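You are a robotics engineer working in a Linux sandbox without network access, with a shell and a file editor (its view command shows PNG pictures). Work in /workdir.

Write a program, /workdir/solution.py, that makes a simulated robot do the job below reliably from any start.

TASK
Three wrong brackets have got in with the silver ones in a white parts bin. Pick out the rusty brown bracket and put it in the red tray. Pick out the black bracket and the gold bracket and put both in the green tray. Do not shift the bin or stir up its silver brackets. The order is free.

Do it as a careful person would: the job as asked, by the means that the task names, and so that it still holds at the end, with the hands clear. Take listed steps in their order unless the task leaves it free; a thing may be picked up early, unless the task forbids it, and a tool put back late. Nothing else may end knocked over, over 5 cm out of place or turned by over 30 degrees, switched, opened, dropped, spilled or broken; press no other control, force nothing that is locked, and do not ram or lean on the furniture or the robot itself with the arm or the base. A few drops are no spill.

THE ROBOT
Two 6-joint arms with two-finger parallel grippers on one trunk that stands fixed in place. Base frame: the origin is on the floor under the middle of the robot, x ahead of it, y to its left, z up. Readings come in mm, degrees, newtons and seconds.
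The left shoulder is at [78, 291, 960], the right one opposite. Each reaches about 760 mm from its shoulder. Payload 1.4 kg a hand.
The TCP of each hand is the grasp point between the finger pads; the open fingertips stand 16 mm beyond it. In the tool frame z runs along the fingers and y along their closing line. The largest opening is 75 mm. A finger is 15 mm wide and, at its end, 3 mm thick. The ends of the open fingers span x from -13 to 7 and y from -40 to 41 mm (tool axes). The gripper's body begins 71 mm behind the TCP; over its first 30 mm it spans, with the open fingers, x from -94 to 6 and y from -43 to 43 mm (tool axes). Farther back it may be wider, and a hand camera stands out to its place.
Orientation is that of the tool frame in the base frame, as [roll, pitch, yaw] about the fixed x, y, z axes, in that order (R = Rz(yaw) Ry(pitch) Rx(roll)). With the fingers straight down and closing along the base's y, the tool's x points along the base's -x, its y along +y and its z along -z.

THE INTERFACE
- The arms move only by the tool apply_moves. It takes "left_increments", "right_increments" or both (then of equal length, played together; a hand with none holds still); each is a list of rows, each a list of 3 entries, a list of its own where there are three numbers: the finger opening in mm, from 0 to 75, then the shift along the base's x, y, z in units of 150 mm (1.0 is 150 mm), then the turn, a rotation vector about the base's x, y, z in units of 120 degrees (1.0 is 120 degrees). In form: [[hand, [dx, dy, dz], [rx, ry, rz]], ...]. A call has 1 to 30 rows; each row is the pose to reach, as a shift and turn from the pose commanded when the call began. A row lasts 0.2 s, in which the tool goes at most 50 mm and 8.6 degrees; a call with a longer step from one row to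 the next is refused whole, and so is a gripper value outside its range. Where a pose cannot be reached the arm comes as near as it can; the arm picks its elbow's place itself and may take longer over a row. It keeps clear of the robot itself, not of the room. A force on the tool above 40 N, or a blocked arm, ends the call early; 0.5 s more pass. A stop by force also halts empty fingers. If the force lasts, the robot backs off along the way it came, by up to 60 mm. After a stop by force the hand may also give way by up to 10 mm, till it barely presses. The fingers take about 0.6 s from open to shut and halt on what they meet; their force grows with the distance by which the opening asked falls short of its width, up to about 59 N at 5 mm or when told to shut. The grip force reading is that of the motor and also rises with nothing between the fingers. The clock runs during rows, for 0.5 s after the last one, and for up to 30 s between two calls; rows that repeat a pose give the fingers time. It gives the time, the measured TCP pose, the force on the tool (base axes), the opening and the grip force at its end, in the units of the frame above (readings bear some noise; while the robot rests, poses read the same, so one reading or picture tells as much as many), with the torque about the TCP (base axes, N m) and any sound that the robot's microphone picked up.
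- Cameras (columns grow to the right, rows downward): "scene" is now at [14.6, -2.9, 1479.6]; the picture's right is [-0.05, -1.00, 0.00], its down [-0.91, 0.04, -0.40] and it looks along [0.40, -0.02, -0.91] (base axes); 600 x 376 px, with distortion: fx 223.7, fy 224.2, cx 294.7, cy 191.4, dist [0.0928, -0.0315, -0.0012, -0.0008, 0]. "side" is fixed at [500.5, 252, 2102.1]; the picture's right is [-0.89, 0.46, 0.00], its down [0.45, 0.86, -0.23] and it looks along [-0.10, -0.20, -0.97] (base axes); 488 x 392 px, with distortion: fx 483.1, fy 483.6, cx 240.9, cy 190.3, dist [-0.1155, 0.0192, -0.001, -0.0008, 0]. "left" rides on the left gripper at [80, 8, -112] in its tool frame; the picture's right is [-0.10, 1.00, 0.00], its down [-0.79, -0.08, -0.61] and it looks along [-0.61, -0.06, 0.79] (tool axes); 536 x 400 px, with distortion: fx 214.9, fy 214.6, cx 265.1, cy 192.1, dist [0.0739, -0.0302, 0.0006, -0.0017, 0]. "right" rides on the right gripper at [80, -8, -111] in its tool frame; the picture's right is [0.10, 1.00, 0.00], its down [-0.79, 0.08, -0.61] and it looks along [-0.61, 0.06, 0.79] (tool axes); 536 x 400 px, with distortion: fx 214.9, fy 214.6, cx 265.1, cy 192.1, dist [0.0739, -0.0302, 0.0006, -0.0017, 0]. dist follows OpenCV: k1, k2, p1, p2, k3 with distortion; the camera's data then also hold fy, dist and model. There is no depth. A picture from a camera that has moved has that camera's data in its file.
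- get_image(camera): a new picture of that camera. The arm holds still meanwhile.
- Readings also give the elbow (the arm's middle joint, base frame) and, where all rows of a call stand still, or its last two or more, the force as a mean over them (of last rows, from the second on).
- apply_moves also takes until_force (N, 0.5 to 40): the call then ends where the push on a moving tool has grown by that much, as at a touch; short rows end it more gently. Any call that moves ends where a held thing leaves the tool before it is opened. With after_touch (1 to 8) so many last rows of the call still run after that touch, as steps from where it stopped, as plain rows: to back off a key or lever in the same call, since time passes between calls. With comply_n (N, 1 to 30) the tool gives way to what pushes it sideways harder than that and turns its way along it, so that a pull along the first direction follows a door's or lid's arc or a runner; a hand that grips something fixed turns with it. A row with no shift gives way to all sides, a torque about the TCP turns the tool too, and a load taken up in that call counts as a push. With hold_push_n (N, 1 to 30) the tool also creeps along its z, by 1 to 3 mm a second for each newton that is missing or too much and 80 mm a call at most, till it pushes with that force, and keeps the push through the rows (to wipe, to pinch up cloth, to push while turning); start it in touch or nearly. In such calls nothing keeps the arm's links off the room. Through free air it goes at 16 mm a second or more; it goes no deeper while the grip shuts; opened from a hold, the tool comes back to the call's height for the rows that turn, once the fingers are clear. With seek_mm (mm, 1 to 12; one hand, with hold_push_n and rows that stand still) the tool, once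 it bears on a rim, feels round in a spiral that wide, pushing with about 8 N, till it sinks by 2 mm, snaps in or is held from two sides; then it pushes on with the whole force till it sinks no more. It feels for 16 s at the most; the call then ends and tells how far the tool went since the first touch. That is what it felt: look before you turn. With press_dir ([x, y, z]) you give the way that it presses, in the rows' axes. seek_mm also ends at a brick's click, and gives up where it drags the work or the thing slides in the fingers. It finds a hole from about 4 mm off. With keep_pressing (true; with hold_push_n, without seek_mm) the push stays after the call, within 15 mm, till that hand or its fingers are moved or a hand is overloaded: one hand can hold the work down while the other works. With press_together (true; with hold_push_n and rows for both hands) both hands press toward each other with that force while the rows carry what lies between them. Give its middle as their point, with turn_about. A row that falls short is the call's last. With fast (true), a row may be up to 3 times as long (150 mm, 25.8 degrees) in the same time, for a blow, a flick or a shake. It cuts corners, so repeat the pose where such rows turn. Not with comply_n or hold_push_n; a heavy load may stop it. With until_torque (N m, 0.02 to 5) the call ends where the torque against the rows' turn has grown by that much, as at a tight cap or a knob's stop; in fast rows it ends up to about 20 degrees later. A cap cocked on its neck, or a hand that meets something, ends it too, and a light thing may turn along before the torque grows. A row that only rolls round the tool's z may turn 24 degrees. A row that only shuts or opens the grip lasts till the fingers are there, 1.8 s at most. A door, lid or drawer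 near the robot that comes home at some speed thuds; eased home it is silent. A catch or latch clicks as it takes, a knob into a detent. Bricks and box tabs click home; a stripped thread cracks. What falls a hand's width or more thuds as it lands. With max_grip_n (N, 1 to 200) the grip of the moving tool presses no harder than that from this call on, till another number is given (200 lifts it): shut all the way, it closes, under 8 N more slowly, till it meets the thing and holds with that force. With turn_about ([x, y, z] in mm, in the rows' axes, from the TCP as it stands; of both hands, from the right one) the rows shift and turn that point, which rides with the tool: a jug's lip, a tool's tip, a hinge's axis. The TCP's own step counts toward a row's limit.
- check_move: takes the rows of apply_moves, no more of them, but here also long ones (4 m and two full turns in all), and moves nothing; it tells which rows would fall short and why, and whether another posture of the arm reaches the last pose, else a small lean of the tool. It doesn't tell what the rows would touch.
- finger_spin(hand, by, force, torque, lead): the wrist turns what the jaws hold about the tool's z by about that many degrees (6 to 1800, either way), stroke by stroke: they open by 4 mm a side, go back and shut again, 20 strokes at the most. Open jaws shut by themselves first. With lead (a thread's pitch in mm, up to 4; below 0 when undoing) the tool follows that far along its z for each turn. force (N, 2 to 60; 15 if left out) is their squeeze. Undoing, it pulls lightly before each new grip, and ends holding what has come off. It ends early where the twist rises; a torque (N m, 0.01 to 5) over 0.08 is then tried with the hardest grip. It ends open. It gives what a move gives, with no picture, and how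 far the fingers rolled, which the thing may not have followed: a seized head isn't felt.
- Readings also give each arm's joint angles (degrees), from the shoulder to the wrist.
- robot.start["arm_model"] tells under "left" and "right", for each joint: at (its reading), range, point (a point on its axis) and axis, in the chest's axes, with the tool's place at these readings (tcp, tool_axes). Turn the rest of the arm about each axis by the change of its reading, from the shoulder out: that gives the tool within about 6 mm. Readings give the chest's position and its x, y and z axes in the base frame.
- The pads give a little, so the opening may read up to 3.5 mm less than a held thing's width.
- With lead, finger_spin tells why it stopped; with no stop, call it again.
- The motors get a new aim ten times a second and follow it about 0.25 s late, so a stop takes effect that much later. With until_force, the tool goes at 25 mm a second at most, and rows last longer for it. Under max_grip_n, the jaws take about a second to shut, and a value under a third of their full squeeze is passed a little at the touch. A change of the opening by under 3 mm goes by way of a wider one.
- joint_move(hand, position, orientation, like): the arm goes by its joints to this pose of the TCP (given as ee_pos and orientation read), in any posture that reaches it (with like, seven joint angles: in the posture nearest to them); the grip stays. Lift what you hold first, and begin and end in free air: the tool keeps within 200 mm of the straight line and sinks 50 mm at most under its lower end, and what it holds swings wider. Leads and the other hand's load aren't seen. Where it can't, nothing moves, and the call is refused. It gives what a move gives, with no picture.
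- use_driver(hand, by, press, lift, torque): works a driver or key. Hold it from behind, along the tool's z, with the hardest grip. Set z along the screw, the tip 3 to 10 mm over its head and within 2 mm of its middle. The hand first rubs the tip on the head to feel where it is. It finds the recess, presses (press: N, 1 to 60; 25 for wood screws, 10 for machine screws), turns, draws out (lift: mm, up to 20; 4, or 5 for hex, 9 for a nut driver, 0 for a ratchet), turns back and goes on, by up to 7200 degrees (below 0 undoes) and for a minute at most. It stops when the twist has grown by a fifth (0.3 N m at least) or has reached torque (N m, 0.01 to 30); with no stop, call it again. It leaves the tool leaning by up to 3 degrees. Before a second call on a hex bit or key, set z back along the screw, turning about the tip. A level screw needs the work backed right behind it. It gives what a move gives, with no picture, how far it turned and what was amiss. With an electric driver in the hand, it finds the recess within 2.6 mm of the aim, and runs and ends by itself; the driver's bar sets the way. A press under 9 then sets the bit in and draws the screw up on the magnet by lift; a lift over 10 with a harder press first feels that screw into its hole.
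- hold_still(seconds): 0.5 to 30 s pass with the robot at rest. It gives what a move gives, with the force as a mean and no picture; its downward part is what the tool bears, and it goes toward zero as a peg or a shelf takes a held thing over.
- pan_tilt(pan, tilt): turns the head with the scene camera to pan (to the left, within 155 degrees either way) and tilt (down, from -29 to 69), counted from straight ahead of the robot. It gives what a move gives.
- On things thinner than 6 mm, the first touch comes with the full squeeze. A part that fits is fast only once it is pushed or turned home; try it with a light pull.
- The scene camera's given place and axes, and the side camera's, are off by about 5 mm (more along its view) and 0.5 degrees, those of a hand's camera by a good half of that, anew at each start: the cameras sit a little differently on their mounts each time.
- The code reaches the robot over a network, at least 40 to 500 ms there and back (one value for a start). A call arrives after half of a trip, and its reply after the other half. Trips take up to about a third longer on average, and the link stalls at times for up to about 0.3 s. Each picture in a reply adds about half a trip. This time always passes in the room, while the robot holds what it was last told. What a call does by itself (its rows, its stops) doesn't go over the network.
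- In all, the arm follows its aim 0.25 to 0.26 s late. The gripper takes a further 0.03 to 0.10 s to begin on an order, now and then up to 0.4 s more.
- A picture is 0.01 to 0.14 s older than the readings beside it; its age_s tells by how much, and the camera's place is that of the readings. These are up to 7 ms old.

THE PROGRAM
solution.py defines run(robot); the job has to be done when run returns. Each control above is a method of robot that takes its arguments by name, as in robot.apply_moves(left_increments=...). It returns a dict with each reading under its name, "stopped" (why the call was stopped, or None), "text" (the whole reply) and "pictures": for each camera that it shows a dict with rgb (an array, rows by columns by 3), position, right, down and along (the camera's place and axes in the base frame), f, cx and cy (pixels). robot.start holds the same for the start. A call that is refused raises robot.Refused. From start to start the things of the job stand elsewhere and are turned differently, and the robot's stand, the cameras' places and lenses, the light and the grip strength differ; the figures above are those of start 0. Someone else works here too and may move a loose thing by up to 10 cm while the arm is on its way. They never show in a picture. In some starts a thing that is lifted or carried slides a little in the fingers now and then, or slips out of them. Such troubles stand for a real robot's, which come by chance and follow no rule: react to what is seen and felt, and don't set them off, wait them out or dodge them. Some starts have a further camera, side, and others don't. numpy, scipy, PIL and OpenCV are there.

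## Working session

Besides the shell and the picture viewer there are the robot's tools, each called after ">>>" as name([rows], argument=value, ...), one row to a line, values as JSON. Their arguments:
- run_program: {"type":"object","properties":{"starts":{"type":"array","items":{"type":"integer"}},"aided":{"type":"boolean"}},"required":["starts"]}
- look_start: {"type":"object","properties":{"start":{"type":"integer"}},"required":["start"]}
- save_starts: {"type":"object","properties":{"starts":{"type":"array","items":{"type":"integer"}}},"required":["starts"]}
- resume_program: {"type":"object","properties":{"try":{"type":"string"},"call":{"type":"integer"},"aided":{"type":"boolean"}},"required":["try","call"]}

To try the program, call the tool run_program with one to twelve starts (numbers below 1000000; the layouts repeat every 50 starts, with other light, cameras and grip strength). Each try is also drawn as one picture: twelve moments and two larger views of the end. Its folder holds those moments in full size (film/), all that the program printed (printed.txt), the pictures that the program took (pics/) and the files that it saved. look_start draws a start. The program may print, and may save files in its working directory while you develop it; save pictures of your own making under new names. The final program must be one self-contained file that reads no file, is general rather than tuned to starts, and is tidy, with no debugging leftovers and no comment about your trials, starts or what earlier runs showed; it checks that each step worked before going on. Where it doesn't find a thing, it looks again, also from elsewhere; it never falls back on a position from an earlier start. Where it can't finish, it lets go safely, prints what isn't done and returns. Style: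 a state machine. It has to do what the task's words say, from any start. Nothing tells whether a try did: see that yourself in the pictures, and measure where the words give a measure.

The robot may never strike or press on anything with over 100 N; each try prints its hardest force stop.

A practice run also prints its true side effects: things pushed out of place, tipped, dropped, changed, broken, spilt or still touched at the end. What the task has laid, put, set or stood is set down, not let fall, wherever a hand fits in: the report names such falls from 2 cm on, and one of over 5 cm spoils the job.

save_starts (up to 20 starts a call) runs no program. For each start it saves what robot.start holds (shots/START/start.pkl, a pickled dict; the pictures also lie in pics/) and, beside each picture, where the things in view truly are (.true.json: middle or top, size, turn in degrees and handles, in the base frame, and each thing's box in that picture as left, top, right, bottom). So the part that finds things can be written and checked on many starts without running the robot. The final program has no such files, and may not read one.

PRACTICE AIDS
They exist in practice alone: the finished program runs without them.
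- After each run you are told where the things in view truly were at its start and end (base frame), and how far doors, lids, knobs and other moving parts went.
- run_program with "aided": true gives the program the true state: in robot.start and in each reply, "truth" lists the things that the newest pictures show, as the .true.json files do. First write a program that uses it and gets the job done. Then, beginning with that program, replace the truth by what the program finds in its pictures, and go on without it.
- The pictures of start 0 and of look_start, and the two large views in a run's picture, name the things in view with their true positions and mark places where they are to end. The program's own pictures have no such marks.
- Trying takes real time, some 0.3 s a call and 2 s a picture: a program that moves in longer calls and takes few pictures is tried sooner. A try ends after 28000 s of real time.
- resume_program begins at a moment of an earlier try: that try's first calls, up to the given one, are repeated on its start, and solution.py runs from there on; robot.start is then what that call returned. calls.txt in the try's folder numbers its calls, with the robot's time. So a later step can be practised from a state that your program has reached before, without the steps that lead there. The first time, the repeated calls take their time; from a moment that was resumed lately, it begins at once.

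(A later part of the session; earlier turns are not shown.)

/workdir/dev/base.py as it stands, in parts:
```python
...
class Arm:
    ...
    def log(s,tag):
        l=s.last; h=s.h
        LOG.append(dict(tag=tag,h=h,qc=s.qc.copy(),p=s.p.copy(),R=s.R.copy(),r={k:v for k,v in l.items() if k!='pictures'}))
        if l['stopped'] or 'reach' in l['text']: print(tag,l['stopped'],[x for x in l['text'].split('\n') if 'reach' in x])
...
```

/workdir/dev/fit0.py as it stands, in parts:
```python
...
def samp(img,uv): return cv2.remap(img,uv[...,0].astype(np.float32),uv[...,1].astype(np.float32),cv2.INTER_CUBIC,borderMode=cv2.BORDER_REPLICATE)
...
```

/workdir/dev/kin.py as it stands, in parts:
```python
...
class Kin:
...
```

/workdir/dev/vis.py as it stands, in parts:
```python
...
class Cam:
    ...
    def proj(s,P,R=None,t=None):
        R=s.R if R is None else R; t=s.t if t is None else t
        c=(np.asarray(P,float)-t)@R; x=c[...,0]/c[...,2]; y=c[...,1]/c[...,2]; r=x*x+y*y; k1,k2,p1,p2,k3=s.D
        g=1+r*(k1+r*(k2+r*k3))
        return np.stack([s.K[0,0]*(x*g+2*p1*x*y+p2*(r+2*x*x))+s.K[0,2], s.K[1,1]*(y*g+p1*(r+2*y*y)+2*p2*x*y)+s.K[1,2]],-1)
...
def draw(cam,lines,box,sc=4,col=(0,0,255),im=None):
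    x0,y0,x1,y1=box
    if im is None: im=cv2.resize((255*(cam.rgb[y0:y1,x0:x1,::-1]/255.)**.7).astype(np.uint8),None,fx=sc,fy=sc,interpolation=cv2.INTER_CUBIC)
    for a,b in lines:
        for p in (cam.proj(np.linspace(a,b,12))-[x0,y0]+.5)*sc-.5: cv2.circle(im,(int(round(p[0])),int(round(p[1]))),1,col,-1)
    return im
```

```bash
cd /workdir; cat runs/006*/printed.txt; cat > dev/an2.py <<'E'
import pickle,sys,numpy as np,cv2
sys.path.insert(0,'dev')
from kin import *
np.set_printoptions(suppress=True,precision=2,linewidth=150)
W=300;img=np.full((4*W,6*W,3),255,np.uint8)
E={}
for si,s in enumerate((6,9,11)):
    st,LOG=pickle.load(open(f'runs/006_start{s}/log.pkl','rb'))
    for a,l in zip(LOG,LOG[1:]):
        if l['tag']=='jm': continue
        h=l['h'];K=Kin(st,h); q=np.array(l['r'][h+'_joint angles'])[K.k]; q0=np.array(a['r'][h+'_joint angles'])[K.k]; qc=np.degrees(l['qc'])
        E.setdefault(l['tag'],[]).append(np.r_[np.array(l['r'][h+'_ee_pos'])-l['p'],q-qc,si,h=='left'])
        sp={'p':3,'3':0,'6':1,'12':2,'30':3}[l['tag'][1:]]
        for j in range(6):
            cv2.circle(img,(int(j*W+W/2+(qc-q0)[j]*W/14),int(sp*W+W/2-(q-qc)[j]*W/3.2)),2,[(0,0,255),(0,160,0),(255,0,0)][si],-1 if h=='left' else 1)
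for j in range(6):
    cv2.line(img,(j*W+W//2,0),(j*W+W//2,4*W),(200,200,200)); cv2.line(img,(j*W,0),(j*W,4*W),(0,0,0))
for r in range(4): cv2.line(img,(0,r*W+W//2),(6*W,r*W+W//2),(200,200,200)); cv2.line(img,(0,r*W),(6*W,r*W),(0,0,0))
cv2.imwrite('dev/m.png',img)
for k in sorted(E):
    e=np.array(E[k]); e[e[:,-1]==0,1]*=-1; print(k.ljust(4),'mean',e.mean(0)[:9],'sd',e.std(0)[:9])
E
python3 dev/an2.py
```

```text
a12  mean [ 0.4   0.02  3.29 -0.03 -0.18 -0.38  0.39 -0.02 -0.  ] sd [0.77 1.07 3.63 0.17 0.47 0.27 0.18 0.23 0.22]
a3   mean [ 0.16 -0.57  3.05  0.04 -0.09 -0.48  0.49  0.01  0.1 ] sd [0.77 0.96 3.58 0.18 0.47 0.19 0.18 0.26 0.24]
a30  mean [ 0.61 -0.2   1.76 -0.03  0.03 -0.41  0.32 -0.04 -0.02] sd [0.8  1.14 3.93 0.17 0.46 0.25 0.18 0.25 0.23]
a6   mean [ 0.26 -0.01  2.17 -0.02 -0.   -0.46  0.5  -0.04  0.  ] sd [0.87 1.07 3.86 0.18 0.46 0.24 0.19 0.26 0.25]
b12  mean [ 0.86 -0.35  5.86 -0.02 -0.49 -0.41  0.42 -0.01 -0.01] sd [0.86 1.05 1.83 0.17 0.23 0.21 0.17 0.25 0.24]
b3   mean [ 0.3  -0.76  6.08  0.05 -0.53 -0.4   0.47  0.01  0.1 ] sd [0.67 0.77 1.58 0.13 0.18 0.22 0.19 0.24 0.2 ]
b30  mean [ 0.34 -0.55  4.04  0.03 -0.26 -0.43  0.45 -0.    0.06] sd [1.02 1.17 2.77 0.18 0.33 0.28 0.2  0.24 0.22]
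b6   mean [ 0.43 -0.51  5.19  0.01 -0.41 -0.42  0.47 -0.02  0.04] sd [0.63 0.87 2.56 0.14 0.26 0.19 0.17 0.25 0.21]
c12  mean [ 0.68 -0.17  5.99 -0.04 -0.52 -0.39  0.47 -0.02 -0.03] sd [0.88 0.91 1.09 0.16 0.15 0.18 0.18 0.25 0.23]
c3   mean [ 0.28 -0.86  6.1   0.07 -0.54 -0.39  0.46  0.03  0.13] sd [0.73 0.97 1.23 0.14 0.13 0.23 0.19 0.23 0.19]
c30  mean [ 0.14 -0.58  4.79  0.05 -0.39 -0.39  0.48  0.    0.07] sd [0.97 1.09 1.95 0.15 0.26 0.27 0.13 0.24 0.22]
c6   mean [ 0.4  -0.42  4.87  0.01 -0.38 -0.39  0.47 -0.02  0.04] sd [0.73 0.77 2.41 0.13 0.26 0.19 0.16 0.25 0.21]
up   mean [-1.01  1.08 -5.6  -0.02  0.35  0.61 -0.36 -0.02 -0.01] sd [0.95 1.39 4.99 0.21 0.64 0.32 0.22 0.24 0.27]
```

View /workdir/dev/m.png

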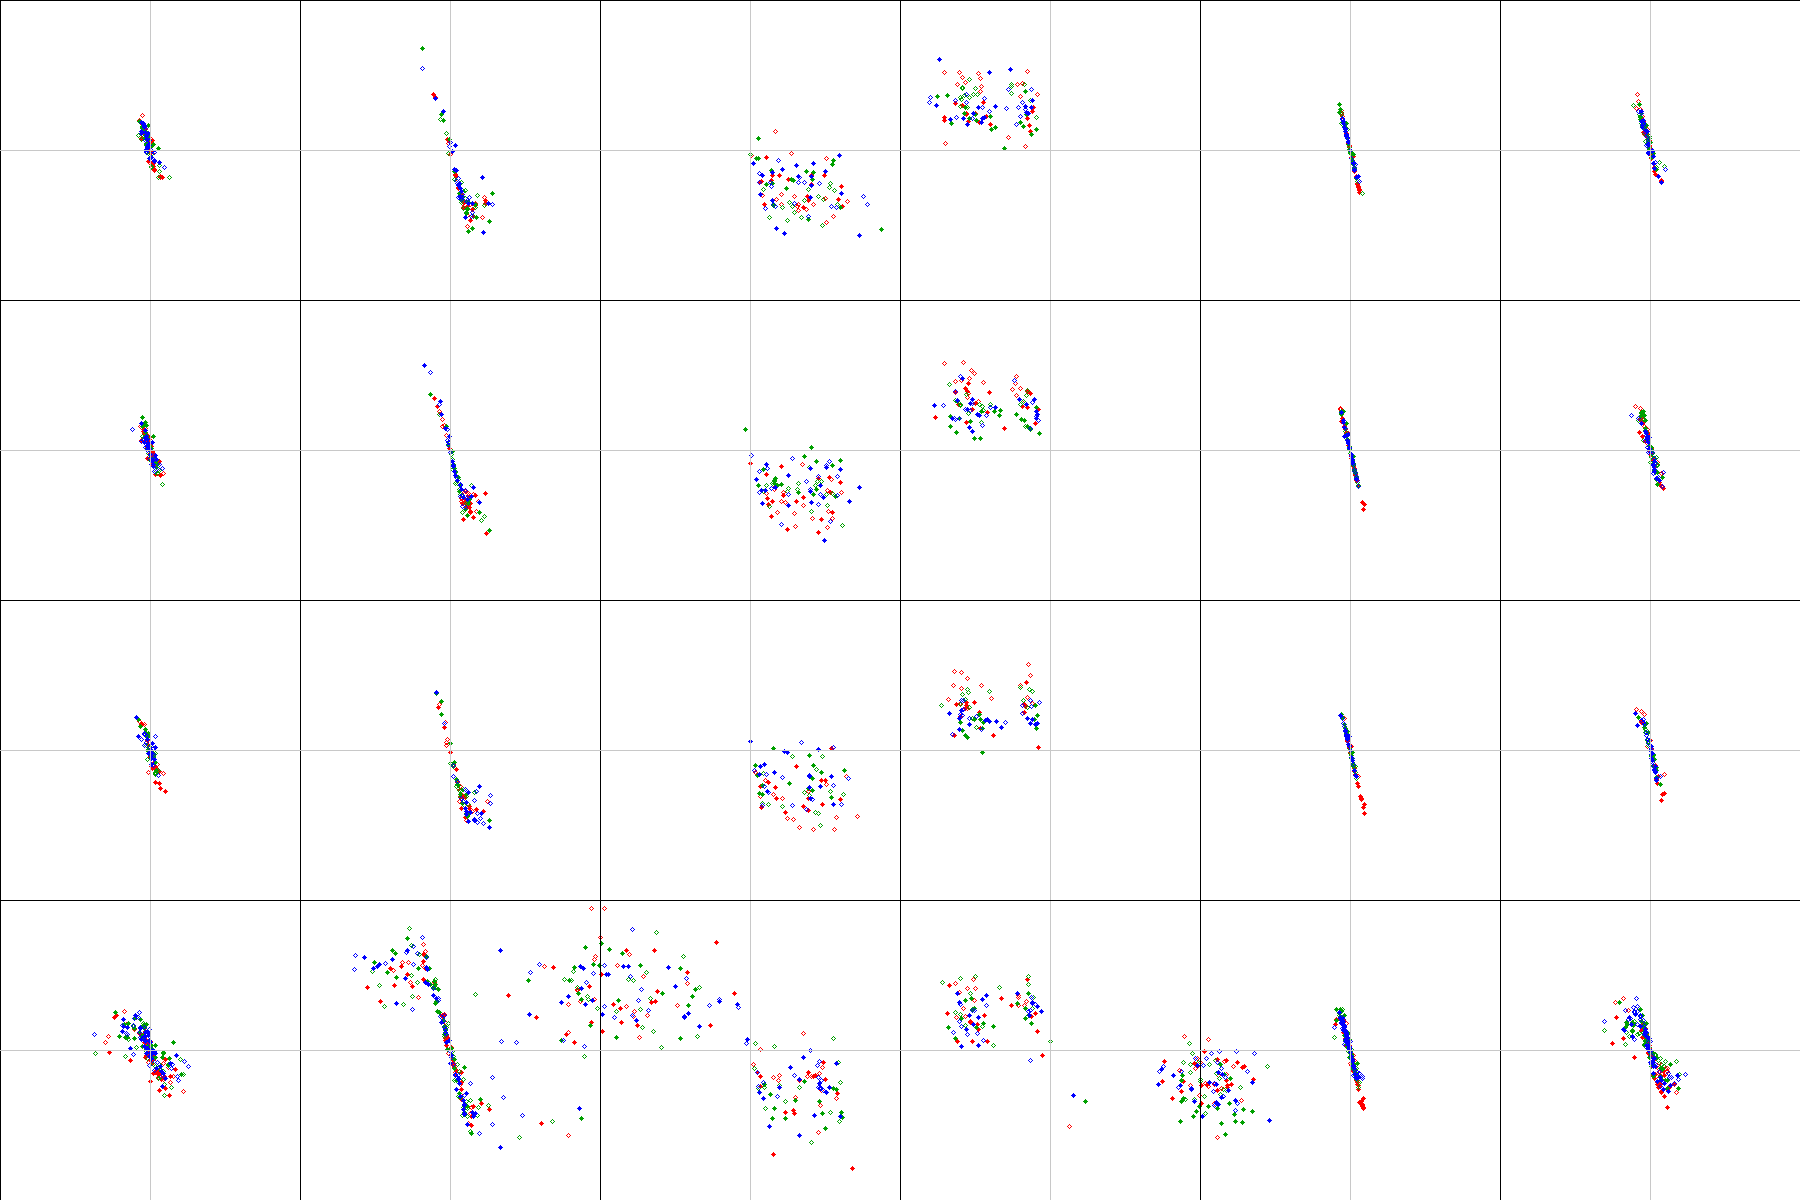

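```bash
cd /workdir; cat > dev/fing.py <<'E'
import sys,pickle; sys.path.insert(0,'dev')
from vis import *
from fit0 import samp
from scipy.optimize import least_squares
from scipy.sparse import lil_matrix
np.set_printoptions(suppress=True,precision=2,linewidth=170)
def toolcam(pic,r,h):
    c=Cam(pic); R=Rot.from_euler('xyz',r[h+'_orientation'],degrees=True).as_matrix(); p=np.array(r[h+'_ee_pos'])
    c.t=R.T@(c.t-p); c.R=R.T@c.R; return c
# m: outer edge 4 vertices (x,t) at fixed z ; inner edge 2 vertices (x,t); tip z
ZO=[15,-8,-12,-40]; ZI=[12,-22]
m0=np.array([7.5,2, 8.5,5.5, 8.5,6.5, 8.5,17, -7,0,-40,0, 16.,0.])
def fmodel(m,w):
    segs=[]
    O=[np.array([m[2*i],m[2*i+1],ZO[i]]) for i in range(4)]; I=[np.array([m[8+2*i],m[9+2*i],ZI[i]]) for i in range(2)]
    P=[];T=[];G=[]
    for s in(-1,1):
        f=lambda v:np.array([v[0],s*(w/2+v[1]),v[2]])
        for k,(a,b,n) in enumerate([(O[0],O[1],10),(O[2],O[3],14),(I[1],I[0],12),(np.array([7.3,.5,m[12]]),np.array([7.3,1.2,m[12]]),2)]):
            a,b=f(a),f(b); u=np.linspace(.05,.95,n); P.append(a+(b-a)*u[:,None]); T.append(np.tile(s*(b-a)/np.linalg.norm(b-a),(n,1))); G.append(np.full(n,k+4*(s>0)))
    return np.concatenate(P),np.concatenate(T),np.concatenate(G)
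def mount(c,x): return Rot.from_rotvec(x[3:],degrees=True).as_matrix()@c.R, c.t+x[:3]
def meas(c,G,R,t,P,T,rad):
    uv=c.proj(P,R,t); d=c.proj(P+T*.5,R,t)-uv; d/=np.linalg.norm(d,axis=1)[:,None]; n=np.c_[d[:,1],-d[:,0]]
    s=np.arange(-rad-.5,rad+.51,.25)
    pr=sum(samp(G,uv[:,None]+n[:,None]*s[None,:,None]+d[:,None]*k) for k in(-.5,.5))/2
    gr=pr[:,4:]-pr[:,:-4]; s=s[2:-2]; i=np.argmax(gr,1); r=np.arange(len(i)); st=gr[r,i]
    ii=np.clip(i,1,len(s)-2); a,b,e=[gr[r,ii+k] for k in(-1,0,1)]
    q=uv+n*(s[ii]+.125*(a-e)/np.minimum(a-2*b+e,-1e-6))[:,None]
    ok=(i>0)&(i<len(s)-1)&(st>12)
    return q,n,ok
D=[]
for s in range(40):
    st=pickle.load(open(f'shots/{s}/start.pkl','rb'))
    for k,h in enumerate(('left','right')): D.append((toolcam(st['pictures'][h],st,h),75,2*s+k))
for tag,cn,r,l in pickle.load(open('runs/004_start0/log.pkl','rb')):
    if cn=='left': D.append((toolcam(r['pictures']['left'],l,'left'),min([0,14,24,75],key=lambda v:abs(v-l['left_grip_width'])),0))
for s in (0,4):
    st,LOG=pickle.load(open(f'runs/005_start{s}/log.pkl','rb'))
    for l in [l for l in LOG if 'pics' in l][::6]: D.append((toolcam(l['pics']['left'],l['r'],'left'),24,2*s))
GS=[d[0].rgb.astype(np.float32).mean(2) for d in D]
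X=np.zeros((80,6)); m=m0.copy(); SG=np.array([2.5,2.5,2.5,.3,.3,.3])
for it,rad in enumerate((9,6,3,2,2,2)):
    M=[]
    for (c,w,k),G in zip(D,GS):
        P,T,g=fmodel(m,w); q,n,ok=meas(c,G,*mount(c,X[k]),P,T,rad)
        if w<20: ok&=(g%4!=2)
        if w<5: ok&=(g%4!=3)
        M.append((q,n,ok))
    def res(m,X,parts=False):
        cache={w:fmodel(m,w)[0] for w in(0,14,24,75)}
        r=[((c.proj(cache[w],*mount(c,X[k]))-q)*n).sum(1)*ok/.3 for (c,w,k),(q,n,ok) in zip(D,M)]
        return r if parts else np.r_[np.concatenate(r),(X/SG).ravel(),(m-m0)/3]
    N=len(M[0][0]); S=lil_matrix((N*len(D)+480+14,494)); S[:,:14]=1
    for i,(c,w,k) in enumerate(D): S[i*N:(i+1)*N,14+6*k:20+6*k]=1
    for i in range(480): S[N*len(D)+i,14+i]=1
    def rho(z):
        o=np.vstack([np.log1p(z),1/(1+z),-1/(1+z)**2]); o[0,-494:]=z[-494:];o[1,-494:]=1;o[2,-494:]=0; return o
    v=least_squares(lambda v:res(v[:14],v[14:].reshape(80,6)),np.r_[m,X.ravel()],jac_sparsity=S,loss=rho,max_nfev=15,x_scale='jac').x
    m=v[:14];X=v[14:].reshape(80,6); r=np.array(res(m,X,True))*.3
    print(m,X.mean(0),X.std(0),np.median(np.abs(r[r!=0])))
print(np.array([np.median(r[:,i][r[:,i]!=0]) for i in range(N)]).round(1))
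print(X[0::2].mean(0),X[1::2].mean(0),X[[0,8]], np.abs(X).max(0))
pickle.dump((m,X),open('dev/fing.pkl','wb'))
out=[]
for i in (0,3,10,82):
    c,w,k=D[i]; c.R,c.t=mount(c,X[k]); P,T,g=fmodel(m,w); out.append(draw(c,[(p,p) for p in P],(150,140,390,260),4))
cv2.imwrite('dev/m.png',np.vstack([np.hstack(out[:2]),np.hstack(out[2:])]))
E
time python3 dev/fing.py
```

```text
[  7.51   2.16   8.5    5.59   8.24   6.29   8.66  17.24  -8.49  -0.08 -37.03   0.75  15.52   0.  ] [ 0.38 -0.1   0.23  0.01  0.07  0.01] [2.41 0.87 1.27 0.22 0.35 0.15] 0.49427142935705226
[  7.48   2.22   8.38   5.6    8.2    6.28   8.67  17.29  -9.14  -0.12 -36.68   0.95  15.28   0.  ] [ 0.45 -0.09  0.24 -0.01  0.09 -0.  ] [2.33 0.87 1.59 0.26 0.35 0.22] 0.27785030774152497
[  7.46   2.26   8.34   5.65   8.2    6.31   8.65  17.34  -9.06  -0.11 -36.72   1.01  15.18   0.  ] [ 0.46 -0.08  0.2  -0.01  0.09 -0.  ] [2.28 0.89 1.84 0.26 0.33 0.24] 0.21586600571203637
[  7.43   2.29   8.23   5.7    8.15   6.34   8.58  17.4   -8.87  -0.11 -36.99   1.08  15.14   0.  ] [ 0.5  -0.09  0.18 -0.01  0.09  0.  ] [2.12 0.9  2.   0.26 0.33 0.25] 0.17730181888827942
[  7.41   2.32   8.15   5.77   8.15   6.35   8.57  17.42  -8.94  -0.09 -37.03   1.1   15.13   0.  ] [ 0.51 -0.09  0.16 -0.02  0.09  0.01] [2.15 0.91 2.17 0.25 0.33 0.26] 0.16255951742385794
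[  7.4    2.34   8.1    5.8    8.13   6.35   8.56  17.43  -8.88  -0.1  -37.06   1.11  15.12   0.  ] [ 0.52 -0.1   0.15 -0.03  0.09  0.01] [2.16 0.92 2.27 0.24 0.32 0.26] 0.15718051303485925
[-0.  -0.  -0.  -0.   0.  -0.  -0.  -0.  -0.  -0.  -0.   0.   0.   0.   0.   0.   0.   0.1  0.   0.   0.1  0.   0.   0.   0.1  0.1  0.   0.  -0.  -0.  -0.1 -0.2 -0.1
 -0.   0.2  0.3  0.1 -0.2  0.1  0.   0.  -0.   0.   0.   0.   0.   0.   0.  -0.  -0.   0.  -0.   0.  -0.  -0.  -0.  -0.  -0.  -0.1 -0.  -0.  -0.1  0.1  0.   0.1 -0.
 -0.1 -0.1 -0.2 -0.2 -0.2 -0.1  0.1  0.3  0.2 -0. ]
[ 0.55 -0.35  0.52 -0.04  0.07  0.1 ] [ 0.49  0.15 -0.22 -0.02  0.11 -0.09] [[-0.12 -0.7  -2.05  0.17  0.05  0.24]
 [-1.81 -0.24  1.65  0.05 -0.54  0.15]] [10.17  3.39  8.06  0.67  0.8   0.62]
real	0m34.187s
user	0m33.210s
sys	0m0.837s
```

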